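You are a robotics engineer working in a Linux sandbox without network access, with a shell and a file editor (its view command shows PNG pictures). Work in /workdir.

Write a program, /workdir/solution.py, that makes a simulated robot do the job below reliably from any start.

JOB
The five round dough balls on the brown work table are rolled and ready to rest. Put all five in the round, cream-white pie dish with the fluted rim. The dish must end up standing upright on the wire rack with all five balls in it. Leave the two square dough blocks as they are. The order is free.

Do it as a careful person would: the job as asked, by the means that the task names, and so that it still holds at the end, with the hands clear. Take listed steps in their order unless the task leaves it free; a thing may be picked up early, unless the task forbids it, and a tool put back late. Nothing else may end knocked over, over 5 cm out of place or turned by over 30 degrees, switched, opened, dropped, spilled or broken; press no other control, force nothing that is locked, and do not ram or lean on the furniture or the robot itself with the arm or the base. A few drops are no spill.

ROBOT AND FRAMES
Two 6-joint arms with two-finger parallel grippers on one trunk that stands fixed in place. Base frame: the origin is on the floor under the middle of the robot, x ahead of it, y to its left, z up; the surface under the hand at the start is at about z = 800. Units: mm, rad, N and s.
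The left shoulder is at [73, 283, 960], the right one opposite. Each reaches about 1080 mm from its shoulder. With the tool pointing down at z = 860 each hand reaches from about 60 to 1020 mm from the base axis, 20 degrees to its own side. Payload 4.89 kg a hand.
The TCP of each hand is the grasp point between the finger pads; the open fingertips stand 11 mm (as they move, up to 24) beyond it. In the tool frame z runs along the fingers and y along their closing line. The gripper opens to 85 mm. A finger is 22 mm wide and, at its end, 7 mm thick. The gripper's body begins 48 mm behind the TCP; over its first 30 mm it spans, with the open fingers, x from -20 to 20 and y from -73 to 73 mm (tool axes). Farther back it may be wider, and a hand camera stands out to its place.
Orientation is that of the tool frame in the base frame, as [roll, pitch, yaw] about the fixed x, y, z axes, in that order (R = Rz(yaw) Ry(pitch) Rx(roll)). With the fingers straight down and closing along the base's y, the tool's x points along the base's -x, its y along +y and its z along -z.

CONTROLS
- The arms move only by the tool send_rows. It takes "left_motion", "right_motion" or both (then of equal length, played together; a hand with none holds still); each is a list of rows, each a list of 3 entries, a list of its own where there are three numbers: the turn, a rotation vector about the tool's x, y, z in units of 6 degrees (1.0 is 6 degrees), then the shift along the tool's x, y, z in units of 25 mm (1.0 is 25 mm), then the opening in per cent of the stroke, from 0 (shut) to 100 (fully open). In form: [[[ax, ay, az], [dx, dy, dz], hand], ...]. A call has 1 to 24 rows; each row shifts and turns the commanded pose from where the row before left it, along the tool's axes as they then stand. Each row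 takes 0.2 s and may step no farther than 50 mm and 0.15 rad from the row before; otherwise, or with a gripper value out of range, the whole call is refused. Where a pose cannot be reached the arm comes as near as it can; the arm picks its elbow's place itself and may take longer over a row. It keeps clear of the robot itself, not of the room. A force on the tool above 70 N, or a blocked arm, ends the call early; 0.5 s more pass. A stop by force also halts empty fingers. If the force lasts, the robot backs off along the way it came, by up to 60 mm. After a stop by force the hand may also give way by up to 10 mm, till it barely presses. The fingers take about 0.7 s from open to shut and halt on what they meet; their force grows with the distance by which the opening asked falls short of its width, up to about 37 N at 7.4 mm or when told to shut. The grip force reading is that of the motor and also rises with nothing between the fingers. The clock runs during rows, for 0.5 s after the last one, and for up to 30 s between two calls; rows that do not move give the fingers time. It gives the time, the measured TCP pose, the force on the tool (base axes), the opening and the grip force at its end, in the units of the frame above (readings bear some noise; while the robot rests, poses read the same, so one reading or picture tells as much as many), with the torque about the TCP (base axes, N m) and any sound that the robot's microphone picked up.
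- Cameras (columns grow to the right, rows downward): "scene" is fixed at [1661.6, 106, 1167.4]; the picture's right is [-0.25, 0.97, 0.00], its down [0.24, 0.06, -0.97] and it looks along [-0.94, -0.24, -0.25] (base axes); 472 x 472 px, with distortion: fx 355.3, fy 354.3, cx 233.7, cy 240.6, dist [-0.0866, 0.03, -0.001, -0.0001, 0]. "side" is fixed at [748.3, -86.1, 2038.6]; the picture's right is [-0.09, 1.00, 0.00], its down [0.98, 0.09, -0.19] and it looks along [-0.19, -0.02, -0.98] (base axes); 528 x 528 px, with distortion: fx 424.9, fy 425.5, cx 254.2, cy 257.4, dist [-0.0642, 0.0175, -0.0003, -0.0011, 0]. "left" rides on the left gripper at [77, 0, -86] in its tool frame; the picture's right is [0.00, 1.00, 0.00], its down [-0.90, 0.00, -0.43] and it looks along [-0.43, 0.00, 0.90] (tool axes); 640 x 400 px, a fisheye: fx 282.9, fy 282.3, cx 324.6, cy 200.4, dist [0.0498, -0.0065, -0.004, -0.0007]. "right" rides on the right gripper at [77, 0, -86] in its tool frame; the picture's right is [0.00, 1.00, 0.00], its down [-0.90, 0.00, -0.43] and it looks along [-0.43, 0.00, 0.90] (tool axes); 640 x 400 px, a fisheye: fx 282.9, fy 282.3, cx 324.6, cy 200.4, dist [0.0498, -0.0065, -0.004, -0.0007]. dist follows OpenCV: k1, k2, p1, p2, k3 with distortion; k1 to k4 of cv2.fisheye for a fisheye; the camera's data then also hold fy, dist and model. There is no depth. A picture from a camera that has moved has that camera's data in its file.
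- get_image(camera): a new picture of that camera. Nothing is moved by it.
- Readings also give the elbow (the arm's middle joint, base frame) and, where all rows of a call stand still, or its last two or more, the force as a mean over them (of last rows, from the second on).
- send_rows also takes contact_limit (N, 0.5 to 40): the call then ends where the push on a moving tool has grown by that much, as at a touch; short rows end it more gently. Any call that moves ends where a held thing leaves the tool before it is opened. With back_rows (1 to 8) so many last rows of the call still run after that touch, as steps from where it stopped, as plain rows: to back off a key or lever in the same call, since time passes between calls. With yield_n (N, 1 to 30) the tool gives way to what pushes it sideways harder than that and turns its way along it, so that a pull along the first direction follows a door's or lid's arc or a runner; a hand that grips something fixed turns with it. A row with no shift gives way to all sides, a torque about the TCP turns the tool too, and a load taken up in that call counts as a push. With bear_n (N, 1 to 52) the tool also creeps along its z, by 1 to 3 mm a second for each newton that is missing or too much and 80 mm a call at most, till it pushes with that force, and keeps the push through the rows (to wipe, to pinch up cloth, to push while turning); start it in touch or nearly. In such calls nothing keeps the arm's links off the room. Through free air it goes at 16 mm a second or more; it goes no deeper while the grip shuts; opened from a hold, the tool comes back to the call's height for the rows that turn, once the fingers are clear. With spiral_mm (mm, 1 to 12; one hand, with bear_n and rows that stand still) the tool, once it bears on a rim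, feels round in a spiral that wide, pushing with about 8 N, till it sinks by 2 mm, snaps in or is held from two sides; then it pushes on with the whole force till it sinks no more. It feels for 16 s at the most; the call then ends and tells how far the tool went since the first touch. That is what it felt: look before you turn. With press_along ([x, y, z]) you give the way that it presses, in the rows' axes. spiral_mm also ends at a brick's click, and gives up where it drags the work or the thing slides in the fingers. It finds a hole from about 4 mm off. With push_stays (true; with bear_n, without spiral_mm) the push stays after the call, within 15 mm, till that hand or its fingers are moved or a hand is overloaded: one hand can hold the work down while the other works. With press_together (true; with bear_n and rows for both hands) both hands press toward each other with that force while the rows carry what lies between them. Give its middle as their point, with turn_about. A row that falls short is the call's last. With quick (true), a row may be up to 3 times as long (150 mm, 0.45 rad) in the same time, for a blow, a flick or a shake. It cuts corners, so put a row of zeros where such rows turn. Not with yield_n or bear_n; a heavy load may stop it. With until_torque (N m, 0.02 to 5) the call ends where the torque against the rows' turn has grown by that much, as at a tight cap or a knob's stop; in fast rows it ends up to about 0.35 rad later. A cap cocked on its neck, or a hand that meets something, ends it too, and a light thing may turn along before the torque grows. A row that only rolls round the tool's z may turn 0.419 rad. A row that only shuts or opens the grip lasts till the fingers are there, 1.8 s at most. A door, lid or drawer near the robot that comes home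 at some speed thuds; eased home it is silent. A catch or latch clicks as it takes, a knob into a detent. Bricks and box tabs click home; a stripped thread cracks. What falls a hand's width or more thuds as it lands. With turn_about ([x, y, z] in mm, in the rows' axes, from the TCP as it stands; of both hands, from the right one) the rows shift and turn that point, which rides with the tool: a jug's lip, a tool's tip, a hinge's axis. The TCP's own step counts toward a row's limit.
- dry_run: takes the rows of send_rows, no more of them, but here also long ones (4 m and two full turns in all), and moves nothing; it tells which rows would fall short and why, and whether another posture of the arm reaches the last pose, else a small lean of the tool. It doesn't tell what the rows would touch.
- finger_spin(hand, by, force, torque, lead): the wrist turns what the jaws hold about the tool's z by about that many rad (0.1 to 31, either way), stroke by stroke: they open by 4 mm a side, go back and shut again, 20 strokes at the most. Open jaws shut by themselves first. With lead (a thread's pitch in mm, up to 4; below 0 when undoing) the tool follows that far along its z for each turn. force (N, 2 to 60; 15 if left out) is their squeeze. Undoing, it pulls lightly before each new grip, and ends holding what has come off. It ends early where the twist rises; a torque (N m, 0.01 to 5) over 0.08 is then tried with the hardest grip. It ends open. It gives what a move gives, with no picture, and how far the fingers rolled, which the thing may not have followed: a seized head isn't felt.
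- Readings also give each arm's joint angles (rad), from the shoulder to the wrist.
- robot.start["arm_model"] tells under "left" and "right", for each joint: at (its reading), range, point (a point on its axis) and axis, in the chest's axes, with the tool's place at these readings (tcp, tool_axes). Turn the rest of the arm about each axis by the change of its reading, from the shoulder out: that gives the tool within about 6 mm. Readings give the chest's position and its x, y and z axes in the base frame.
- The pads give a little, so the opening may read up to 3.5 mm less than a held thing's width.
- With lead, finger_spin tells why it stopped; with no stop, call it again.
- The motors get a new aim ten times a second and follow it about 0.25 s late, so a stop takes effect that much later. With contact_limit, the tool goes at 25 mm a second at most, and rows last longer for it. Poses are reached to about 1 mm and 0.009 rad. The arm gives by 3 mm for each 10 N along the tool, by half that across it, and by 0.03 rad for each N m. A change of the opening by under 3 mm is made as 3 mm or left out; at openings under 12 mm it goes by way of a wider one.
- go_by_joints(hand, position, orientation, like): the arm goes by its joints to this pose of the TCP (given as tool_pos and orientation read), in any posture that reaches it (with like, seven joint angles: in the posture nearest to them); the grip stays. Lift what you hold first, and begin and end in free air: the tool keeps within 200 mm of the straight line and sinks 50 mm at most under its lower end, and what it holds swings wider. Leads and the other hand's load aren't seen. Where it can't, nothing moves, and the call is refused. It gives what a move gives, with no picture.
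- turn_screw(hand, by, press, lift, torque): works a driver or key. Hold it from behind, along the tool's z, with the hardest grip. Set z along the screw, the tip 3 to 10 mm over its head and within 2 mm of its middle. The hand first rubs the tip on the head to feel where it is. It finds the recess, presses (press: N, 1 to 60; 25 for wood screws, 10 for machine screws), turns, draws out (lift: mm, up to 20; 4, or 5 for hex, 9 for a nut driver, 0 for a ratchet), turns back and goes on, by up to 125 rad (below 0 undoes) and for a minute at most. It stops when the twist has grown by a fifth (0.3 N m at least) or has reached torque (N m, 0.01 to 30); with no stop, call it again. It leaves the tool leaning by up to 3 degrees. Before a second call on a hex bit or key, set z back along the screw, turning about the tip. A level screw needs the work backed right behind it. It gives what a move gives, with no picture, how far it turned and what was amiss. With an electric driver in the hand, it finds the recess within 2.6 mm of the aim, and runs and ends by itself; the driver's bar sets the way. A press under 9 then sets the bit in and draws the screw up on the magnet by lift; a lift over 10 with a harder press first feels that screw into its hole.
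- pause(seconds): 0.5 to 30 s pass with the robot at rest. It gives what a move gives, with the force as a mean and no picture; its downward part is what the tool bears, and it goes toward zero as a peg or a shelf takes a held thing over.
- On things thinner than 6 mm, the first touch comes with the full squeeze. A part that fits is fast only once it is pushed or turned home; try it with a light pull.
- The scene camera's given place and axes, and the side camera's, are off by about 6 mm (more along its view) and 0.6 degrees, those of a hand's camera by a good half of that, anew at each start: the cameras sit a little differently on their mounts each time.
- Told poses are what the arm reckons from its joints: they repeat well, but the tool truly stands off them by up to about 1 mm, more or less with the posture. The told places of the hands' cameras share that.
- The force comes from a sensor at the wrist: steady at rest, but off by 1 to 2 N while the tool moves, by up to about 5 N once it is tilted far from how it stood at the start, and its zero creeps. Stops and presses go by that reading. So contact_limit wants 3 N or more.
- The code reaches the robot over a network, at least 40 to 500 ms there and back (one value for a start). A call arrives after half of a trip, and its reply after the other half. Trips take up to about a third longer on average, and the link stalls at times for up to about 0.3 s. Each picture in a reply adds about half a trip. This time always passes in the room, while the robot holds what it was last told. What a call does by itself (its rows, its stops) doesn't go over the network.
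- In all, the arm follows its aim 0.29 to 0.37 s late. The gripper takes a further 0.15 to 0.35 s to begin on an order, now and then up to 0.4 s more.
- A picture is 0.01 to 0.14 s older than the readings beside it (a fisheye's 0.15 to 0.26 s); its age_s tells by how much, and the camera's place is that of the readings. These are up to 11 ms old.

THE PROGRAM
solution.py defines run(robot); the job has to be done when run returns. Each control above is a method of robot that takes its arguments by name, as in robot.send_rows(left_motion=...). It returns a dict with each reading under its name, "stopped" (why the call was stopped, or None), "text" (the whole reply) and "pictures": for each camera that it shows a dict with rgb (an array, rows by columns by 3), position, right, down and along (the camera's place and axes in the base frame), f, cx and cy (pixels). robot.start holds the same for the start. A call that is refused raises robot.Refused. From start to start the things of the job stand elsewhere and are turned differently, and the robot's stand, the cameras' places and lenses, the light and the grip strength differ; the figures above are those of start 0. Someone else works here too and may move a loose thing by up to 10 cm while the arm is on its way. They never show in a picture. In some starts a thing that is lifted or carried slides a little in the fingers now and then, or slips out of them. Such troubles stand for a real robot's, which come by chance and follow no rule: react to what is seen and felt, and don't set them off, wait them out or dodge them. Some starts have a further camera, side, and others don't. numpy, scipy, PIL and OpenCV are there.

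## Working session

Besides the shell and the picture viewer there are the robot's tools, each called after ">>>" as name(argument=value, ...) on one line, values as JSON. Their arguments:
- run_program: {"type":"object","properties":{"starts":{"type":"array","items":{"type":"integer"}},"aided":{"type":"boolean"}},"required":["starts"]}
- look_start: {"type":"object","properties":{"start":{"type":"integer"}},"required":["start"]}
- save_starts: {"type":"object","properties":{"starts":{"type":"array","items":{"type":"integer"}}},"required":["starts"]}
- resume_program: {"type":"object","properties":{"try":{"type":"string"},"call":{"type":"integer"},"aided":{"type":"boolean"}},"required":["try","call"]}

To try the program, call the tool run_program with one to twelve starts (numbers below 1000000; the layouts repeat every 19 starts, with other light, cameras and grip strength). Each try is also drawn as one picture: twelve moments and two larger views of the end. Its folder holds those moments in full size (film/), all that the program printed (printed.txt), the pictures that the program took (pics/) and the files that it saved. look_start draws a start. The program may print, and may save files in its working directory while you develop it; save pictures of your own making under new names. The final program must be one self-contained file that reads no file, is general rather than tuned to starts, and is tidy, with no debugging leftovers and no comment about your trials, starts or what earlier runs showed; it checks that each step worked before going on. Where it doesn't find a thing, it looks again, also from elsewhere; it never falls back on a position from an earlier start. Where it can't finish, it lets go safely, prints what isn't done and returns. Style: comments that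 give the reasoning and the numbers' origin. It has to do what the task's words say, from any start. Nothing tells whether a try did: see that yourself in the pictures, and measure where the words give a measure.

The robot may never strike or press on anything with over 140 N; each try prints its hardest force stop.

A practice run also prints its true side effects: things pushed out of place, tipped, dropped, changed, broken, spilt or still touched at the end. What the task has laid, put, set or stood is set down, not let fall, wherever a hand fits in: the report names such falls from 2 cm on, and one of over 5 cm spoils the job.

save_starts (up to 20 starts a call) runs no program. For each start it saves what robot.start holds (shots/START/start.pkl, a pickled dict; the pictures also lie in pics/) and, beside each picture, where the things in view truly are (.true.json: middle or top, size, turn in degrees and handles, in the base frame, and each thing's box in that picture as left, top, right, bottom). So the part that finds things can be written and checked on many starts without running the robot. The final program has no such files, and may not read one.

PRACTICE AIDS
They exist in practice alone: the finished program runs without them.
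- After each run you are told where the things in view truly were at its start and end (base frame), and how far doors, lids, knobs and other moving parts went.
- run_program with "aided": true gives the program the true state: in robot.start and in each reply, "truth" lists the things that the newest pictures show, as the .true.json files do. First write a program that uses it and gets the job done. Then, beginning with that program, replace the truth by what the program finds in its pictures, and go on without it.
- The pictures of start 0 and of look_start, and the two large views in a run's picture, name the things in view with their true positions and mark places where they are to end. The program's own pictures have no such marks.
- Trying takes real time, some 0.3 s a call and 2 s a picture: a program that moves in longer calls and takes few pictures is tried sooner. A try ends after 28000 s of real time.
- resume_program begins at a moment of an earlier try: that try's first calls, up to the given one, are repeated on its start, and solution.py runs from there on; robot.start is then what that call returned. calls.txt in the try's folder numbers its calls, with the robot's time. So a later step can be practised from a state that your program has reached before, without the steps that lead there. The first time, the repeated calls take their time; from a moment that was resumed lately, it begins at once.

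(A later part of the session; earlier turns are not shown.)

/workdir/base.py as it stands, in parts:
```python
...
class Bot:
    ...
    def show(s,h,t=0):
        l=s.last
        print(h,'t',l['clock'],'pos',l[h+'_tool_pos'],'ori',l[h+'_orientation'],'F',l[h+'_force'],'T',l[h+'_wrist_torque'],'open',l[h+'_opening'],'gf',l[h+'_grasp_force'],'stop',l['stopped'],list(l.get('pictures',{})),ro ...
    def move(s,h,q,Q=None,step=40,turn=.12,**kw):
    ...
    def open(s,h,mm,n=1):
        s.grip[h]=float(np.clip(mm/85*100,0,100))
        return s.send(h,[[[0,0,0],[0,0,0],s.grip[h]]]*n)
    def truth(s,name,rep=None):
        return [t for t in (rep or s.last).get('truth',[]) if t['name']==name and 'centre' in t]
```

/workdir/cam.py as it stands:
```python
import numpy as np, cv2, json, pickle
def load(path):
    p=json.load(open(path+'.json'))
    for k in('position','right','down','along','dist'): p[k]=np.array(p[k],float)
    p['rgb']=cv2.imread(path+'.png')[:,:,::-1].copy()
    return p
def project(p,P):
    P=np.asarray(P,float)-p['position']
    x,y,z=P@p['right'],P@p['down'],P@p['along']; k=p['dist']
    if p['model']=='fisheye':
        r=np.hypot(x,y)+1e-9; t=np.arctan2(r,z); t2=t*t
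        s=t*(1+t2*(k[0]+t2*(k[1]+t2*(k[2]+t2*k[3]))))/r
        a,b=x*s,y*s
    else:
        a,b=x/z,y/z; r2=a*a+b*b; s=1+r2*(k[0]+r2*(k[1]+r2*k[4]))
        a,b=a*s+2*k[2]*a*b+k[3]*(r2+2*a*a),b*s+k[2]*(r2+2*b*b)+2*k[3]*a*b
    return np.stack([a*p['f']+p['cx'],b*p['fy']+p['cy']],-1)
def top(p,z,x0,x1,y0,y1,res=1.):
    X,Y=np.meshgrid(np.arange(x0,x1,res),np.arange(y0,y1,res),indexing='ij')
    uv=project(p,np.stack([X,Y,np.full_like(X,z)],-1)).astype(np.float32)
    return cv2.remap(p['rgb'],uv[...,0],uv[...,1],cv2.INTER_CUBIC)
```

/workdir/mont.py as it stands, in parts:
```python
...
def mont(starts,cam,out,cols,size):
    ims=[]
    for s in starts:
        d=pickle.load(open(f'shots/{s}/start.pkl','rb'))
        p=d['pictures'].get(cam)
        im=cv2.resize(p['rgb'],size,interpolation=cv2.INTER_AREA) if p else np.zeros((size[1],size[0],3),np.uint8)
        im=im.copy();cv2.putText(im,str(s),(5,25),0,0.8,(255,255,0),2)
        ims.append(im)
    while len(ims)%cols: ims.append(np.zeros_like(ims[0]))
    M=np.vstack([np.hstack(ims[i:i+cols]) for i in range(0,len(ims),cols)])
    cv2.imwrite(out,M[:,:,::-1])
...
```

>>> run_program(starts=[1,2,3,4,5,6,7,8,9,10,11,12], aided=true)

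```text
start 1: the program ran to its end; ended at 51 s after 33 calls; force stops 0; side effects: pie dish is still touched; picture: runs/004_start1/film.png
truly, at the start (base frame, mm): dough ball middle [653.0, -45.0, 820.0]; pie dish top [423.0, -62.0, 807.0], turned -104.0 degrees; dough ball middle [647.0, 33.0, 820.0]; dough ball middle [666.0, 165.0, 818.0]; dough ball middle [627.0, 279.0, 819.0]; dough ball middle [463.0, 254.0, 819.0]; pie dish middle [423.0, -62.0, 822.0], turned -104.0 degrees; rack top [834.0, -277.0, 818.0], turned -174.0 degrees; dough block middle [522.0, -269.0, 811.0]; clear bottle middle [760.0, 570.0, 1164.0], turned -90.0 degrees; dough block middle [468.0, -272.0, 811.0]; lid middle [760.0, 570.0, 1263.0], turned -90.0 degrees; cooling rack middle [834.0, -277.0, 809.0], turned -174.0 degrees; baking powder bottle middle [885.0, 575.0, 1169.0], turned 0.0 degrees; glossy yellow dough middle [609.0, 735.0, 1088.0]; steel dough pan middle [540.0, 735.0, 1085.0], turned -88.0 degrees
truly, at the end (base frame, mm): dough ball middle [653.0, -45.0, 820.0]; pie dish top [412.0, -78.0, 811.0], turned -105.0 degrees; dough ball middle [647.0, 33.0, 820.0]; dough ball middle [666.0, 165.0, 818.0]; dough ball middle [627.0, 279.0, 819.0]; dough ball middle [463.0, 254.0, 819.0]; pie dish middle [412.0, -78.0, 826.0], turned -105.0 degrees; rack top [834.0, -277.0, 818.0], turned -174.0 degrees; dough block middle [468.0, -272.0, 811.0]; dough block middle [522.0, -269.0, 811.0]; clear bottle middle [760.0, 570.0, 1164.0], turned -90.0 degrees; lid middle [760.0, 570.0, 1263.0], turned -90.0 degrees; baking powder bottle middle [885.0, 575.0, 1169.0], turned 0.0 degrees; glossy yellow dough middle [609.0, 735.0, 1088.0]; steel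 dough pan middle [540.0, 735.0, 1085.0], turned -88.0 degrees
13 25 stop None None F0 [-1.4, 1.5, -0.4] open 4.8 4.8 gf 36.3 F -10.6 T 1.21 sag 3.0 (7, [791.0, 879.0])
6 25 stop None None F0 [0.0, -0.3, -0.5] open 4.8 4.8 gf 36.1 F -10.0 T 1.01 sag 2.7 (7, [791.0, 878.0])
13 30 stop None None F0 [-0.1, -0.2, 0.2] open 0.0 0.0 gf 30.3 F -0.3 T 0.05 sag 0.2 (0, [800.0, 845.0])

start 2: the program ran to its end; ended at 51 s after 33 calls; force stops 0; side effects: none; picture: runs/004_start2/film.png
truly, at the start (base frame, mm): dough ball middle [653.0, 5.0, 820.0]; pie dish top [420.0, 23.0, 807.0], turned 88.0 degrees; dough ball middle [647.0, 83.0, 820.0]; dough ball middle [666.0, 215.0, 818.0]; dough ball middle [627.0, 329.0, 819.0]; dough ball middle [463.0, 304.0, 819.0]; pie dish middle [420.0, 23.0, 822.0], turned 88.0 degrees; rack top [822.0, -286.0, 818.0], turned -162.0 degrees; dough block middle [522.0, -219.0, 811.0]; dough block middle [468.0, -222.0, 811.0]; cooling rack middle [822.0, -286.0, 809.0], turned -162.0 degrees; clear bottle middle [760.0, 620.0, 1164.0], turned -90.0 degrees; lid middle [760.0, 620.0, 1263.0], turned -90.0 degrees; steel dough pan middle [540.0, 785.0, 1085.0], turned -88.0 degrees; glossy yellow dough middle [609.0, 785.0, 1088.0]; baking powder bottle middle [885.0, 625.0, 1169.0], turned 0.0 degrees
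truly, at the end (base frame, mm): dough ball middle [653.0, 5.0, 820.0]; pie dish top [436.0, 18.0, 807.0], turned 80.0 degrees; dough ball middle [647.0, 83.0, 820.0]; dough ball middle [666.0, 215.0, 818.0]; dough ball middle [627.0, 329.0, 819.0]; dough ball middle [463.0, 304.0, 819.0]; pie dish middle [436.0, 18.0, 822.0], turned 80.0 degrees; rack top [822.0, -286.0, 818.0], turned -162.0 degrees; dough block middle [468.0, -222.0, 811.0]; dough block middle [522.0, -219.0, 811.0]; clear bottle middle [760.0, 620.0, 1164.0], turned -90.0 degrees; lid middle [760.0, 620.0, 1263.0], turned -90.0 degrees; steel dough pan middle [540.0, 785.0, 1085.0], turned -88.0 degrees; glossy yellow dough middle [609.0, 785.0, 1088.0]; baking powder bottle middle [885.0, 625.0, 1169.0], turned 0.0 degrees
13 25 stop None None F0 [-3.1, -0.7, 0.7] open 6.3 6.3 gf 45.0 F -9.0 T 0.84 sag 2.8 (7, [790.0, 880.0])
6 25 stop None None F0 [-3.1, 2.2, -0.4] open 6.0 6.0 gf 44.6 F -8.5 T 0.81 sag 2.9 (8, [790.0, 882.0])
13 30 stop None None F0 [-2.5, 0.9, 0.4] open 4.8 4.8 gf 42.9 F -10.6 T 1.22 sag 1.3 (3, [826.0, 887.0])

start 3: the program ran to its end; ended at 61 s after 33 calls; force stops 0; side effects: none; picture: runs/004_start3/film.png
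truly, at the start (base frame, mm): dough ball middle [603.0, -45.0, 820.0]; pie dish top [385.0, -19.0, 807.0], turned -178.0 degrees; dough ball middle [597.0, 33.0, 820.0]; dough ball middle [616.0, 165.0, 818.0]; dough ball middle [577.0, 279.0, 819.0]; dough ball middle [413.0, 254.0, 819.0]; pie dish middle [385.0, -19.0, 822.0], turned -178.0 degrees; rack top [767.0, -282.0, 818.0], turned -27.0 degrees; dough block middle [472.0, -269.0, 811.0]; dough block middle [418.0, -272.0, 811.0]; clear bottle middle [710.0, 570.0, 1164.0], turned -90.0 degrees; lid middle [710.0, 570.0, 1263.0], turned -90.0 degrees; cooling rack middle [767.0, -282.0, 809.0], turned -27.0 degrees; baking powder bottle middle [835.0, 575.0, 1169.0], turned 0.0 degrees; glossy yellow dough middle [559.0, 735.0, 1088.0]; steel dough pan middle [490.0, 735.0, 1085.0], turned -88.0 degrees
truly, at the end (base frame, mm): dough ball middle [603.0, -45.0, 820.0]; pie dish top [397.0, 51.0, 807.0], turned -179.0 degrees; dough ball middle [597.0, 33.0, 820.0]; dough ball middle [616.0, 165.0, 818.0]; dough ball middle [577.0, 279.0, 819.0]; dough ball middle [413.0, 254.0, 819.0]; pie dish middle [397.0, 51.0, 822.0], turned -179.0 degrees; rack top [767.0, -282.0, 818.0], turned -27.0 degrees; dough block middle [418.0, -272.0, 811.0]; dough block middle [472.0, -269.0, 811.0]; clear bottle middle [710.0, 570.0, 1164.0], turned -90.0 degrees; lid middle [710.0, 570.0, 1263.0], turned -90.0 degrees; baking powder bottle middle [835.0, 575.0, 1169.0], turned 0.0 degrees; glossy yellow dough middle [559.0, 735.0, 1088.0]; steel dough pan middle [490.0, 735.0, 1085.0], turned -88.0 degrees
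13 25 stop None None F0 [-1.8, 2.5, -0.2] open 5.3 6.0 gf 42.3 F -10.8 T 1.01 sag 1.3 (4, [809.0, 879.0])
6 25 stop None None F0 [-1.2, 0.5, -0.7] open 0.0 0.0 gf 34.8 F -1.6 T 0.2 sag 0.2 (0, [800.0, 845.0])
13 30 stop None None F0 [-0.8, -2.9, -1.2] open 6.4 6.4 gf 42.2 F -11.4 T 1.05 sag 1.8 (4, [827.0, 894.0])

start 4: the program ran to its end; ended at 52 s after 33 calls; force stops 0; side effects: none; picture: runs/004_start4/film.png
truly, at the start (base frame, mm): dough ball middle [703.0, -45.0, 820.0]; pie dish top [454.0, -83.0, 807.0], turned -170.0 degrees; dough ball middle [697.0, 33.0, 820.0]; dough ball middle [716.0, 165.0, 818.0]; dough ball middle [677.0, 279.0, 819.0]; dough ball middle [513.0, 254.0, 819.0]; pie dish middle [454.0, -83.0, 822.0], turned -170.0 degrees; rack top [870.0, -443.0, 818.0], turned 90.0 degrees; dough block middle [572.0, -269.0, 811.0]; dough block middle [518.0, -272.0, 811.0]; cooling rack middle [870.0, -443.0, 809.0], turned 90.0 degrees; clear bottle middle [810.0, 570.0, 1164.0], turned -90.0 degrees; lid middle [810.0, 570.0, 1263.0], turned -90.0 degrees
truly, at the end (base frame, mm): dough ball middle [703.0, -45.0, 820.0]; pie dish top [455.0, -80.0, 807.0], turned -169.0 degrees; dough ball middle [697.0, 33.0, 820.0]; dough ball middle [716.0, 165.0, 818.0]; dough ball middle [677.0, 279.0, 819.0]; dough ball middle [513.0, 254.0, 819.0]; pie dish middle [455.0, -80.0, 822.0], turned -169.0 degrees; rack top [870.0, -443.0, 818.0], turned 90.0 degrees; dough block middle [518.0, -272.0, 811.0]; dough block middle [572.0, -269.0, 811.0]; clear bottle middle [810.0, 570.0, 1164.0], turned -90.0 degrees; lid middle [810.0, 570.0, 1263.0], turned -90.0 degrees
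13 25 stop None None F0 [-0.4, -0.4, 0.1] open 4.8 5.5 gf 19.5 F -8.0 T 0.79 sag 2.0 (7, [791.0, 880.0])
6 25 stop None None F0 [-0.7, -1.6, 0.5] open 4.8 5.5 gf 19.9 F -6.9 T 0.6 sag 1.7 (8, [790.0, 882.0])
13 30 stop None None F0 [-1.4, -1.3, -0.2] open 4.8 10.8 gf 21.2 F -8.8 T 0.71 sag 1.0 (8, [790.0, 883.0])

start 5: the program ran to its end; ended at 47 s after 33 calls; force stops 0; side effects: none; picture: runs/004_start5/film.png
truly, at the start (base frame, mm): dough ball middle [603.0, -45.0, 820.0]; pie dish top [395.0, -60.0, 807.0], turned -171.0 degrees; dough ball middle [597.0, 33.0, 820.0]; dough ball middle [616.0, 165.0, 818.0]; dough ball middle [577.0, 279.0, 819.0]; dough ball middle [413.0, 254.0, 819.0]; pie dish middle [395.0, -60.0, 822.0], turned -171.0 degrees; rack top [879.0, -266.0, 818.0], turned -141.0 degrees; dough block middle [472.0, -269.0, 811.0]; clear bottle middle [710.0, 570.0, 1164.0], turned -90.0 degrees; dough block middle [418.0, -272.0, 811.0]; cooling rack middle [879.0, -266.0, 809.0], turned -141.0 degrees; lid middle [710.0, 570.0, 1263.0], turned -90.0 degrees; baking powder bottle middle [835.0, 575.0, 1169.0], turned 0.0 degrees; glossy yellow dough middle [559.0, 735.0, 1088.0]; steel dough pan middle [490.0, 735.0, 1085.0], turned -88.0 degrees
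truly, at the end (base frame, mm): dough ball middle [603.0, -45.0, 820.0]; pie dish top [395.0, -57.0, 807.0], turned -170.0 degrees; dough ball middle [597.0, 33.0, 820.0]; dough ball middle [616.0, 165.0, 818.0]; dough ball middle [577.0, 279.0, 819.0]; dough ball middle [413.0, 254.0, 819.0]; pie dish middle [395.0, -57.0, 822.0], turned -170.0 degrees; rack top [879.0, -266.0, 818.0], turned -141.0 degrees; dough block middle [418.0, -272.0, 811.0]; dough block middle [472.0, -269.0, 811.0]; clear bottle middle [710.0, 570.0, 1164.0], turned -90.0 degrees; lid middle [710.0, 570.0, 1263.0], turned -90.0 degrees; baking powder bottle middle [835.0, 575.0, 1169.0], turned 0.0 degrees; glossy yellow dough middle [559.0, 735.0, 1088.0]; steel dough pan middle [490.0, 735.0, 1085.0], turned -88.0 degrees; lid middle [835.0, 575.0, 1273.0], turned 0.0 degrees
13 25 stop None None F0 [-0.4, -2.4, 1.5] open 6.5 6.8 gf 35.6 F -8.7 T 1.17 sag 3.0 (8, [790.0, 882.0])
6 25 stop None None F0 [-0.3, -2.3, 1.2] open 6.5 6.5 gf 35.5 F -7.0 T 0.92 sag 2.6 (7, [790.0, 880.0])
13 30 stop None None F0 [0.8, -0.4, 1.8] open 0.0 0.0 gf 28.0 F 1.6 T 0.2 sag 3.6 (0, [800.0, 845.0])

start 6: the program ran to its end; ended at 59 s after 33 calls; force stops 0; side effects: none; picture: runs/004_start6/film.png
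truly, at the start (base frame, mm): dough ball middle [653.0, -95.0, 820.0]; pie dish top [449.0, -64.0, 807.0], turned -82.0 degrees; dough ball middle [647.0, -17.0, 820.0]; dough ball middle [666.0, 115.0, 818.0]; dough ball middle [627.0, 229.0, 819.0]; dough ball middle [463.0, 204.0, 819.0]; pie dish middle [449.0, -64.0, 822.0], turned -82.0 degrees; rack top [904.0, -389.0, 818.0], turned -8.0 degrees; dough block middle [522.0, -319.0, 811.0]; dough block middle [468.0, -322.0, 811.0]; clear bottle middle [760.0, 520.0, 1164.0], turned -90.0 degrees; cooling rack middle [904.0, -389.0, 809.0], turned -8.0 degrees; steel dough pan middle [540.0, 685.0, 1085.0], turned -88.0 degrees; glossy yellow dough middle [609.0, 685.0, 1088.0]; baking powder bottle middle [885.0, 525.0, 1169.0], turned 0.0 degrees
truly, at the end (base frame, mm): dough ball middle [653.0, -95.0, 820.0]; pie dish top [455.0, -66.0, 807.0], turned -85.0 degrees; dough ball middle [647.0, -17.0, 820.0]; dough ball middle [666.0, 115.0, 818.0]; dough ball middle [627.0, 229.0, 819.0]; dough ball middle [463.0, 204.0, 819.0]; pie dish middle [455.0, -66.0, 822.0], turned -85.0 degrees; rack top [904.0, -389.0, 818.0], turned -8.0 degrees; dough block middle [468.0, -322.0, 811.0]; dough block middle [522.0, -319.0, 811.0]; clear bottle middle [760.0, 520.0, 1164.0], turned -90.0 degrees; steel dough pan middle [540.0, 685.0, 1085.0], turned -88.0 degrees; glossy yellow dough middle [609.0, 685.0, 1088.0]; baking powder bottle middle [885.0, 525.0, 1169.0], turned 0.0 degrees
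13 25 stop None None F0 [-0.8, -0.4, 0.7] open 6.3 9.4 gf 21.9 F -8.7 T 0.88 sag 0.5 (8, [790.0, 883.0])
6 25 stop None None F0 [-0.5, -0.4, 0.6] open 5.9 8.0 gf 21.0 F -7.2 T 0.65 sag 0.6 (8, [789.0, 883.0])
13 30 stop None None F0 [0.1, -3.2, -0.1] open 6.6 12.2 gf 21.2 F -8.1 T 0.85 sag 0.7 (8, [789.0, 884.0])

start 7: the program ran to its end; ended at 63 s after 33 calls; force stops 0; side effects: none; picture: runs/004_start7/film.png
truly, at the start (base frame, mm): dough ball middle [653.0, 5.0, 820.0]; pie dish top [441.0, 20.0, 807.0], turned -94.0 degrees; dough ball middle [647.0, 83.0, 820.0]; dough ball middle [666.0, 215.0, 818.0]; dough ball middle [627.0, 329.0, 819.0]; dough ball middle [463.0, 304.0, 819.0]; pie dish middle [441.0, 20.0, 822.0], turned -94.0 degrees; rack top [898.0, -228.0, 818.0], turned 22.0 degrees; dough block middle [522.0, -219.0, 811.0]; dough block middle [468.0, -222.0, 811.0]; clear bottle middle [760.0, 620.0, 1164.0], turned -90.0 degrees; cooling rack middle [898.0, -228.0, 809.0], turned 22.0 degrees; baking powder bottle middle [885.0, 625.0, 1169.0], turned 0.0 degrees
truly, at the end (base frame, mm): dough ball middle [653.0, 5.0, 820.0]; pie dish top [457.0, 16.0, 807.0], turned -101.0 degrees; dough ball middle [647.0, 83.0, 820.0]; dough ball middle [666.0, 215.0, 818.0]; dough ball middle [627.0, 329.0, 819.0]; dough ball middle [463.0, 304.0, 819.0]; pie dish middle [457.0, 16.0, 822.0], turned -101.0 degrees; rack top [898.0, -228.0, 818.0], turned 22.0 degrees; dough block middle [468.0, -222.0, 811.0]; dough block middle [522.0, -219.0, 811.0]; clear bottle middle [760.0, 620.0, 1164.0], turned -90.0 degrees; baking powder bottle middle [885.0, 625.0, 1169.0], turned 0.0 degrees
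13 25 stop None None F0 [-2.1, 0.1, -0.4] open 6.8 7.3 gf 21.7 F -9.7 T 0.7 sag 2.3 (8, [789.0, 884.0])
6 25 stop None None F0 [-3.4, 0.2, -0.8] open 6.5 6.5 gf 22.2 F -8.8 T 0.59 sag 2.0 (8, [789.0, 883.0])
13 30 stop None None F0 [-1.8, 2.1, -1.0] open 5.2 10.9 gf 21.8 F -9.7 T 0.75 sag 1.3 (8, [789.0, 886.0])

start 8: the program ran to its end; ended at 59 s after 33 calls; force stops 1, the hardest at 81 N; side effects: none; picture: runs/004_start8/film.png
truly, at the start (base frame, mm): dough ball middle [653.0, -45.0, 820.0]; pie dish top [450.0, -84.0, 807.0], turned -90.0 degrees; dough ball middle [647.0, 33.0, 820.0]; dough ball middle [666.0, 165.0, 818.0]; dough ball middle [627.0, 279.0, 819.0]; dough ball middle [463.0, 254.0, 819.0]; pie dish middle [450.0, -84.0, 822.0], turned -90.0 degrees; rack top [898.0, -279.0, 818.0], turned 170.0 degrees; dough block middle [522.0, -269.0, 811.0]; cooling rack middle [898.0, -279.0, 809.0], turned 170.0 degrees; dough block middle [468.0, -272.0, 811.0]; clear bottle middle [760.0, 570.0, 1164.0], turned -90.0 degrees
truly, at the end (base frame, mm): dough ball middle [653.0, -45.0, 820.0]; pie dish top [453.0, -61.0, 807.0], turned -84.0 degrees; dough ball middle [647.0, 33.0, 820.0]; dough ball middle [666.0, 165.0, 818.0]; dough ball middle [627.0, 279.0, 819.0]; dough ball middle [463.0, 254.0, 819.0]; pie dish middle [453.0, -61.0, 822.0], turned -84.0 degrees; rack top [898.0, -279.0, 818.0], turned 170.0 degrees; dough block middle [468.0, -272.0, 811.0]; dough block middle [522.0, -269.0, 811.0]; clear bottle middle [760.0, 570.0, 1164.0], turned -90.0 degrees
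13 25 stop None None F0 [-0.7, -4.7, 0.5] open 5.2 6.1 gf 41.0 F -8.9 T 1.16 sag 0.9 (4, [812.0, 880.0])
6 25 stop None None F0 [-4.9, -4.2, 5.4] open 5.7 6.3 gf 41.5 F -9.2 T 1.13 sag 0.9 (5, [802.0, 880.0])
13 30 stop None None F0 [0.6, -3.3, 1.6] open 3.6 3.1 gf 37.5 F 1.9 T 0.39 sag 0.3 (0, [800.0, 845.0])

start 9: the program ran to its end; ended at 50 s after 33 calls; force stops 0; side effects: none; picture: runs/004_start9/film.png
truly, at the start (base frame, mm): dough ball middle [603.0, -45.0, 820.0]; pie dish top [386.0, -14.0, 807.0], turned 81.0 degrees; dough ball middle [597.0, 33.0, 820.0]; dough ball middle [616.0, 165.0, 818.0]; dough ball middle [577.0, 279.0, 819.0]; dough ball middle [413.0, 254.0, 819.0]; pie dish middle [386.0, -14.0, 822.0], turned 81.0 degrees; rack top [856.0, -328.0, 818.0], turned 150.0 degrees; clear bottle middle [710.0, 570.0, 1164.0], turned -90.0 degrees; lid middle [710.0, 570.0, 1263.0], turned -90.0 degrees; baking powder bottle middle [835.0, 575.0, 1169.0], turned 0.0 degrees; cooling rack middle [856.0, -328.0, 809.0], turned 150.0 degrees; dough block middle [472.0, -269.0, 811.0]; dough block middle [418.0, -272.0, 811.0]; glossy yellow dough middle [559.0, 735.0, 1088.0]; blue bottle middle [950.0, 580.0, 1174.0], turned -90.0 degrees
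truly, at the end (base frame, mm): dough ball middle [603.0, -45.0, 820.0]; pie dish top [391.0, -11.0, 807.0], turned 81.0 degrees; dough ball middle [597.0, 33.0, 820.0]; dough ball middle [616.0, 165.0, 818.0]; dough ball middle [577.0, 279.0, 819.0]; dough ball middle [413.0, 254.0, 819.0]; pie dish middle [391.0, -11.0, 822.0], turned 81.0 degrees; rack top [856.0, -328.0, 818.0], turned 150.0 degrees; dough block middle [418.0, -272.0, 811.0]; clear bottle middle [710.0, 570.0, 1164.0], turned -90.0 degrees; dough block middle [472.0, -269.0, 811.0]; lid middle [710.0, 570.0, 1263.0], turned -90.0 degrees; baking powder bottle middle [835.0, 575.0, 1169.0], turned 0.0 degrees; glossy yellow dough middle [559.0, 735.0, 1088.0]; blue bottle middle [950.0, 580.0, 1174.0], turned -90.0 degrees; steel dough pan middle [490.0, 735.0, 1085.0], turned -88.0 degrees
13 25 stop None None F0 [-0.3, -2.7, -0.4] open 4.9 4.9 gf 42.6 F -11.2 T 1.1 sag 1.4 (6, [803.0, 880.0])
6 25 stop None None F0 [0.1, -2.5, -0.8] open 4.9 4.9 gf 43.0 F -11.1 T 1.12 sag 2.3 (7, [795.0, 880.0])
13 30 stop None None F0 [-0.9, -1.3, -0.9] open 4.9 4.9 gf 42.4 F -11.5 T 1.06 sag 1.1 (2, [830.0, 887.0])

start 10: the program ran to its end; ended at 62 s after 33 calls; force stops 0; side effects: pie dish is still touched; picture: runs/004_start10/film.png
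truly, at the start (base frame, mm): dough ball middle [653.0, -45.0, 820.0]; pie dish top [417.0, -71.0, 807.0], turned 108.0 degrees; dough ball middle [647.0, 33.0, 820.0]; dough ball middle [666.0, 165.0, 818.0]; dough ball middle [627.0, 279.0, 819.0]; dough ball middle [463.0, 254.0, 819.0]; pie dish middle [417.0, -71.0, 822.0], turned 108.0 degrees; rack top [947.0, -277.0, 818.0], turned 3.0 degrees; dough block middle [522.0, -269.0, 811.0]; dough block middle [468.0, -272.0, 811.0]; clear bottle middle [760.0, 570.0, 1164.0], turned -90.0 degrees; baking powder bottle middle [885.0, 575.0, 1169.0], turned 0.0 degrees; cooling rack middle [947.0, -277.0, 809.0], turned 3.0 degrees
truly, at the end (base frame, mm): dough ball middle [653.0, -45.0, 820.0]; pie dish top [412.0, -69.0, 807.0], turned 111.0 degrees; dough ball middle [647.0, 33.0, 820.0]; dough ball middle [666.0, 165.0, 818.0]; dough ball middle [627.0, 279.0, 819.0]; dough ball middle [463.0, 254.0, 819.0]; pie dish middle [412.0, -69.0, 822.0], turned 111.0 degrees; rack top [947.0, -277.0, 818.0], turned 3.0 degrees; dough block middle [468.0, -272.0, 811.0]; dough block middle [522.0, -269.0, 811.0]; clear bottle middle [760.0, 570.0, 1164.0], turned -90.0 degrees; baking powder bottle middle [885.0, 575.0, 1169.0], turned 0.0 degrees
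13 25 stop None None F0 [2.4, -0.6, 0.8] open 6.4 9.6 gf 29.7 F -9.7 T 1.19 sag 0.9 (8, [790.0, 884.0])
6 25 stop None None F0 [2.1, -0.6, 1.1] open 5.5 8.1 gf 29.8 F -8.4 T 1.1 sag 1.0 (8, [790.0, 883.0])
13 30 stop None None F0 [0.7, 0.5, 0.8] open 0.0 0.0 gf 23.9 F 1.1 T 0.2 sag 0.2 (0, [800.0, 845.0])

start 11: the program ran to its end; ended at 51 s after 33 calls; force stops 0; side effects: none; picture: runs/004_start11/film.png
truly, at the start (base frame, mm): dough ball middle [603.0, -45.0, 820.0]; pie dish top [387.0, -54.0, 807.0], turned -34.0 degrees; dough ball middle [597.0, 33.0, 820.0]; dough ball middle [616.0, 165.0, 818.0]; dough ball middle [577.0, 279.0, 819.0]; dough ball middle [413.0, 254.0, 819.0]; pie dish middle [387.0, -54.0, 822.0], turned -34.0 degrees; rack top [856.0, -282.0, 818.0], turned 122.0 degrees; dough block middle [472.0, -269.0, 811.0]; dough block middle [418.0, -272.0, 811.0]; clear bottle middle [710.0, 570.0, 1164.0], turned -90.0 degrees; cooling rack middle [856.0, -282.0, 809.0], turned 122.0 degrees; glossy yellow dough middle [559.0, 735.0, 1088.0]; blue bottle middle [950.0, 580.0, 1174.0], turned -90.0 degrees; steel dough pan middle [490.0, 735.0, 1085.0], turned -88.0 degrees
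truly, at the end (base frame, mm): dough ball middle [603.0, -45.0, 820.0]; pie dish top [394.0, -57.0, 807.0], turned -37.0 degrees; dough ball middle [597.0, 33.0, 820.0]; dough ball middle [616.0, 165.0, 818.0]; dough ball middle [577.0, 279.0, 819.0]; dough ball middle [413.0, 254.0, 819.0]; pie dish middle [394.0, -57.0, 822.0], turned -37.0 degrees; rack top [856.0, -282.0, 818.0], turned 122.0 degrees; dough block middle [418.0, -272.0, 811.0]; dough block middle [472.0, -269.0, 811.0]; clear bottle middle [710.0, 570.0, 1164.0], turned -90.0 degrees; glossy yellow dough middle [559.0, 735.0, 1088.0]; blue bottle middle [950.0, 580.0, 1174.0], turned -90.0 degrees; steel dough pan middle [490.0, 735.0, 1085.0], turned -88.0 degrees
13 25 stop None None F0 [-1.5, 0.5, -0.4] open 6.9 7.2 gf 22.7 F -9.6 T 0.94 sag 2.4 (8, [794.0, 878.0])
6 25 stop None None F0 [-2.3, 1.9, -0.2] open 6.3 6.3 gf 22.6 F -8.7 T 0.75 sag 2.2 (7, [793.0, 877.0])
13 30 stop None None F0 [0.1, 1.5, -0.7] open 0.0 0.0 gf 18.7 F -0.3 T 0.2 sag 3.5 (0, [800.0, 845.0])

start 12: the program ran to its end; ended at 54 s after 33 calls; force stops 0; side effects: none; picture: runs/004_start12/film.png
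truly, at the start (base frame, mm): dough ball middle [653.0, -45.0, 820.0]; pie dish top [474.0, -55.0, 807.0], turned 5.0 degrees; dough ball middle [647.0, 33.0, 820.0]; dough ball middle [666.0, 165.0, 818.0]; dough ball middle [627.0, 279.0, 819.0]; dough ball middle [463.0, 254.0, 819.0]; pie dish middle [474.0, -55.0, 822.0], turned 5.0 degrees; rack top [912.0, -285.0, 818.0], turned -8.0 degrees; dough block middle [522.0, -269.0, 811.0]; dough block middle [468.0, -272.0, 811.0]; clear bottle middle [760.0, 570.0, 1164.0], turned -90.0 degrees; lid middle [760.0, 570.0, 1263.0], turned -90.0 degrees; steel dough pan middle [540.0, 735.0, 1085.0], turned -88.0 degrees; pale folded dough middle [464.0, 735.0, 1089.0]; glossy yellow dough middle [608.0, 735.0, 1088.0]
truly, at the end (base frame, mm): dough ball middle [653.0, -45.0, 820.0]; pie dish top [467.0, -37.0, 807.0], turned 13.0 degrees; dough ball middle [647.0, 33.0, 820.0]; dough ball middle [666.0, 165.0, 818.0]; dough ball middle [627.0, 279.0, 819.0]; dough ball middle [463.0, 254.0, 819.0]; pie dish middle [467.0, -37.0, 822.0], turned 13.0 degrees; rack top [912.0, -285.0, 818.0], turned -8.0 degrees; dough block middle [468.0, -272.0, 811.0]; dough block middle [522.0, -269.0, 811.0]; clear bottle middle [760.0, 570.0, 1164.0], turned -90.0 degrees; lid middle [760.0, 570.0, 1263.0], turned -90.0 degrees; steel dough pan middle [540.0, 735.0, 1085.0], turned -88.0 degrees; pale folded dough middle [464.0, 735.0, 1089.0]; glossy yellow dough middle [608.0, 735.0, 1088.0]
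13 25 stop None None F0 [1.6, -2.0, -1.9] open 6.5 6.5 gf 35.1 F -11.0 T 0.97 sag 2.8 (8, [789.0, 883.0])
6 25 stop None None F0 [2.0, -1.9, -2.3] open 5.6 6.5 gf 35.0 F -11.9 T 1.06 sag 1.7 (8, [789.0, 885.0])
13 30 stop None None F0 [-1.0, -2.0, -1.8] open 4.9 5.2 gf 33.5 F -12.2 T 1.21 sag 1.5 (2, [832.0, 887.0])
```

```bash
cd /workdir; cat > kin.py <<'E'
import numpy as np
from scipy.spatial.transform import Rotation as Rot
BASE={'left':np.array([60.,420,960]),'right':np.array([60.,-420,960])}
def arm(hand,p,R):
    s=1 if hand=='right' else -1
    w=p-242*R[:,2]-BASE[hand]
    rho=np.hypot(w[0],w[1]); q=np.arctan2(w[1],w[0])-s*np.arcsin(134/rho)
    out=np.array([np.cos(q),np.sin(q),0]); a=np.array([-np.sin(q),np.cos(q),0])
    e=np.cross(R[:,2],a); e/=np.linalg.norm(e)
    w4=w-100*e
    d=np.hypot(w4@out,w4[2])
    q6=np.arctan2(R[:,1]@e,-R[:,0]@e)
    return 816-d,q6,BASE[hand]+(w4@out)*out+[0,0,w4[2]]
def grasp(c,az,beta,side,t=np.radians(28)):
    u=np.array([np.cos(az),np.sin(az),0]); up=np.array([0,0,1.])
    z=-u*np.sin(t)-up*np.cos(t); n=u*np.cos(t)-up*np.sin(t)
    y=n*side; R=np.c_[np.cross(y,z),y,z]@Rot.from_euler('y',-beta).as_matrix()
    return c+u*122+[0,0,45]+z*8,R
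if __name__=='__main__':
    import pickle
    d=pickle.load(open('shots/0/start.pkl','rb'))
    for h in BASE:
        m=d['arm_model'][h]; P=np.array(m['point']); a=np.array(m['axis'][1])
        f=lambda v:np.linalg.norm(v-(v@a)*a)
        print(f(P[3]-P[1]),f(P[4]-P[3]),(P[5]-P[0])@a,np.linalg.norm((P[6]-P[5])[:2]),P[5,2]-m['tcp'][2],m['at'])
        print(arm(h,np.array(d[h+'_tool_pos']),Rot.from_euler('xyz',d[h+'_orientation']).as_matrix()))
    print(grasp(np.array([0,0,0.]),np.pi/2,0.4,1))
    from summ import truth
    racks=[[t for t in truth(s) if t['name']=='rack'][0] for s in range(19)]
    for bl in (0,15,30):
      for br in (15,30,40):
        for phi in (140,160,180):
            ms=[]
            for r in racks:
                c=np.array(r['top']); best=-999
                for az in np.radians(np.arange(70,170,5)):
                    m=min(arm('left',*grasp(c,az,np.radians(bl),1))[0],arm('right',*grasp(c,az+np.radians(phi),np.radians(br),-1))[0])
                    best=max(best,m)
                ms.append(best)
            print(bl,br,phi,np.round(np.sort(ms)[:9]))
E
python3 kin.py; python3 - <<'E'
import sys; sys.path.insert(0,'/workdir')
from cam import *
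out=[]
for s,z in((4,1060),(5,1060),(0,800)):
    d=pickle.load(open(f'shots/{s}/start.pkl','rb')); im=top(d['pictures']['side'],z,0,1200,-300,900,2).copy()
    for y in range(-300,900,100): cv2.line(im,((y+300)//2,0),((y+300)//2,600),(0,255,0),1); cv2.putText(im,str(y),((y+300)//2,12),0,.4,(255,255,0))
    for x in range(0,1200,100): cv2.line(im,(0,x//2),(600,x//2),(0,255,0),1); cv2.putText(im,str(x),(0,x//2),0,.4,(255,255,0))
    out.append(im)
cv2.imwrite('v/a.png',np.hstack(out)[:,:,::-1])
E
```

```text
424.95340675908284 392.06073464583085 -133.99464000000003 100.09645348362747 241.99999999999997 [-0.09006, -0.03438, 0.0, 1.68285, 1.64881, 1.56992, -0.09006]
(np.float64(270.6915494462485), np.float64(0.08952357466455048), array([ 435.09405002,  453.44567067, 1354.39465894]))
425.00721607044255 392.04605535901146 133.97785 100.02924572343834 242.0 [0.26948, 0.10664, 0.0, 1.55631, 1.66347, 1.56992, 0.2707]
(np.float64(233.87411769430685), np.float64(0.270504438116537), array([ 479.6947388 , -304.33776676, 1346.45713459]))
(array([7.24037074e-15, 1.18244227e+02, 3.79364193e+01]), array([[-9.21060994e-01,  5.40649472e-17,  3.89418342e-01],
       [-1.82820838e-01,  8.82947593e-01, -4.32411944e-01],
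       [-3.43835988e-01, -4.69471563e-01, -8.13248588e-01]]))
0 15 140 [-40. -25.  16.  34.  38.  41.  52.  53.  63.]
0 15 160 [-40. -25.   8.  30.  34.  41.  49.  52.  56.]
0 15 180 [-40. -30. -13.  10.  14.  27.  29.  30.  41.]
0 30 140 [-40. -25.  16.  34.  38.  41.  52.  53.  63.]
0 30 160 [-40. -25.  16.  34.  38.  41.  52.  53.  63.]
0 30 180 [-40. -25.   4.  25.  29.  39.  44.  50.  53.]
0 40 140 [-40. -25.  16.  34.  38.  41.  52.  53.  63.]
0 40 160 [-40. -25.  16.  34.  38.  41.  52.  53.  63.]
0 40 180 [-40. -25.  11.  30.  34.  41.  49.  52.  63.]
15 15 140 [-38. -23.  18.  37.  41.  44.  54.  55.  65.]
15 15 160 [-38. -23.  18.  37.  41.  44.  54.  55.  65.]
15 15 180 [-38. -23.   7.  27.  31.  41.  46.  52.  56.]
15 30 140 [-38. -23.  18.  37.  41.  44.  54.  55.  65.]
15 30 160 [-38. -23.  18.  37.  41.  44.  54.  55.  65.]
15 30 180 [-38. -23.  16.  35.  39.  44.  54.  54.  65.]
15 40 140 [-38. -23.  18.  37.  41.  44.  54.  55.  65.]
15 40 160 [-38. -23.  18.  37.  41.  44.  54.  55.  65.]
15 40 180 [-38. -23.  18.  37.  41.  44.  54.  55.  65.]
30 15 140 [-33. -18.  24.  42.  46.  49.  60.  61.  71.]
30 15 160 [-33. -18.  24.  42.  46.  49.  60.  61.  71.]
30 15 180 [-33. -18.  20.  39.  43.  49.  58.  60.  71.]
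30 30 140 [-33. -18.  24.  42.  46.  49.  60.  61.  71.]
30 30 160 [-33. -18.  24.  42.  46.  49.  60.  61.  71.]
30 30 180 [-33. -18.  24.  42.  46.  49.  60.  61.  71.]
30 40 140 [-33. -18.  24.  42.  46.  49.  60.  61.  71.]
30 40 160 [-33. -18.  24.  42.  46.  49.  60.  61.  71.]
30 40 180 [-33. -18.  24.  42.  46.  49.  60.  61.  71.]
```

View /workdir/v/a.png

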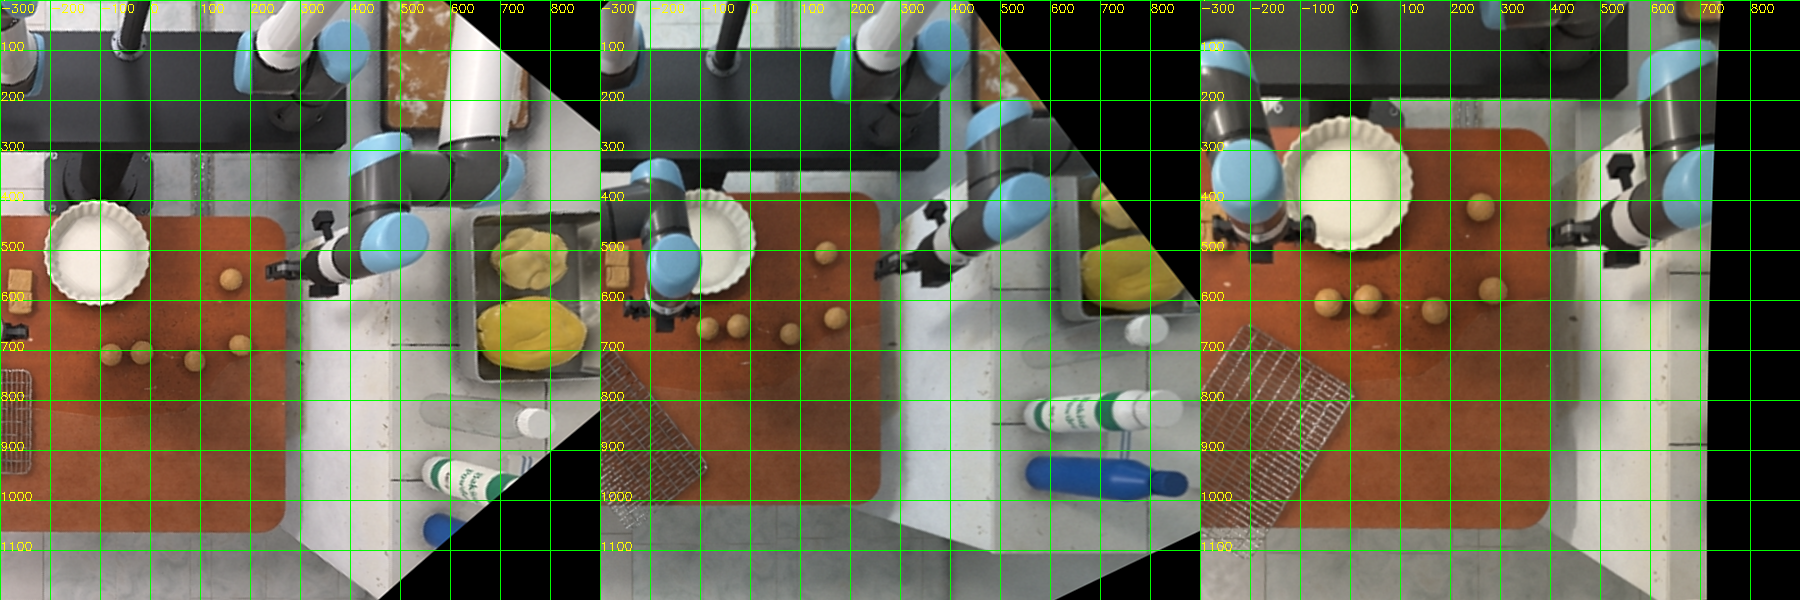

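```bash
cd /workdir; python3 - <<'E'
import sys; sys.path.insert(0,'/workdir')
from cam import *
from scipy.spatial.transform import Rotation as Rot
out=[]
for s,h in((0,'left'),(0,'right'),(1,'right'),(9,'left'),(6,'right'),(16,'left')):
    d=pickle.load(open(f'shots/{s}/start.pkl','rb')); p=d['pictures'][h]
    t=np.array(d[h+'_tool_pos']); R=Rot.from_euler('xyz',d[h+'_orientation']).as_matrix()
    print(s,h,np.round(R.T@(p['position']-t),1),np.round(R.T@p['along'],4),np.round(R.T@p['right'],4),p['cx'],p['cy'],p['dist'])
    im=cv2.resize(p['rgb'],None,fx=2.5,fy=2.5,interpolation=cv2.INTER_CUBIC)
    im=(255*(im/255.)**.7).astype(np.uint8)
    for sg in(1,-1):
        for x in(11,-11):
            for y in(42.5,49.5):
                for z in(11,-26.5):
                    u,v=project(p,t+R@[x,sg*y,z]); cv2.circle(im,(int(u*2.5+.75),int(v*2.5+.75)),2,(0,255,0) if z>0 else (0,255,255),-1)
    out.append(im[550:1000,320:1280])
cv2.imwrite('v/a.png',np.vstack([np.hstack(out[i:i+2]) for i in(0,2,4)])[:,:,::-1])
E
```

```text
0 left [ 76.3   0.3 -86. ] [-4.300e-01 -4.000e-04  9.028e-01] [5.e-04 1.e+00 6.e-04] 324.6 200.4 [ 0.0498 -0.0065 -0.004  -0.0007]
0 right [ 77.1  -0.3 -86.8] [-4.297e-01  4.000e-04  9.030e-01] [ 3.e-04  1.e+00 -4.e-04] 324.6 200.4 [ 0.0498 -0.0065 -0.004  -0.0007]
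1 right [ 76.4  -0.5 -87. ] [-4.291e-01 -6.000e-04  9.033e-01] [-2.e-04  1.e+00  5.e-04] 324.6 200.4 [ 0.0498 -0.0065 -0.004  -0.0007]
9 left [ 77.1  -0.1 -86.5] [-4.286e-01 -8.000e-04  9.035e-01] [-1.e-04  1.e+00  9.e-04] 324.6 200.4 [ 0.0498 -0.0065 -0.004  -0.0007]
6 right [ 76.1  -0.4 -86.8] [-4.302e-01 -6.000e-04  9.027e-01] [3.e-04 1.e+00 7.e-04] 324.6 200.4 [ 0.0498 -0.0065 -0.004  -0.0007]
16 left [ 77.2   0.8 -86.2] [-0.4293 -0.0015  0.9032] [-9.0e-04  1.0e+00  1.3e-03] 324.6 200.4 [ 0.0498 -0.0065 -0.004  -0.0007]
```

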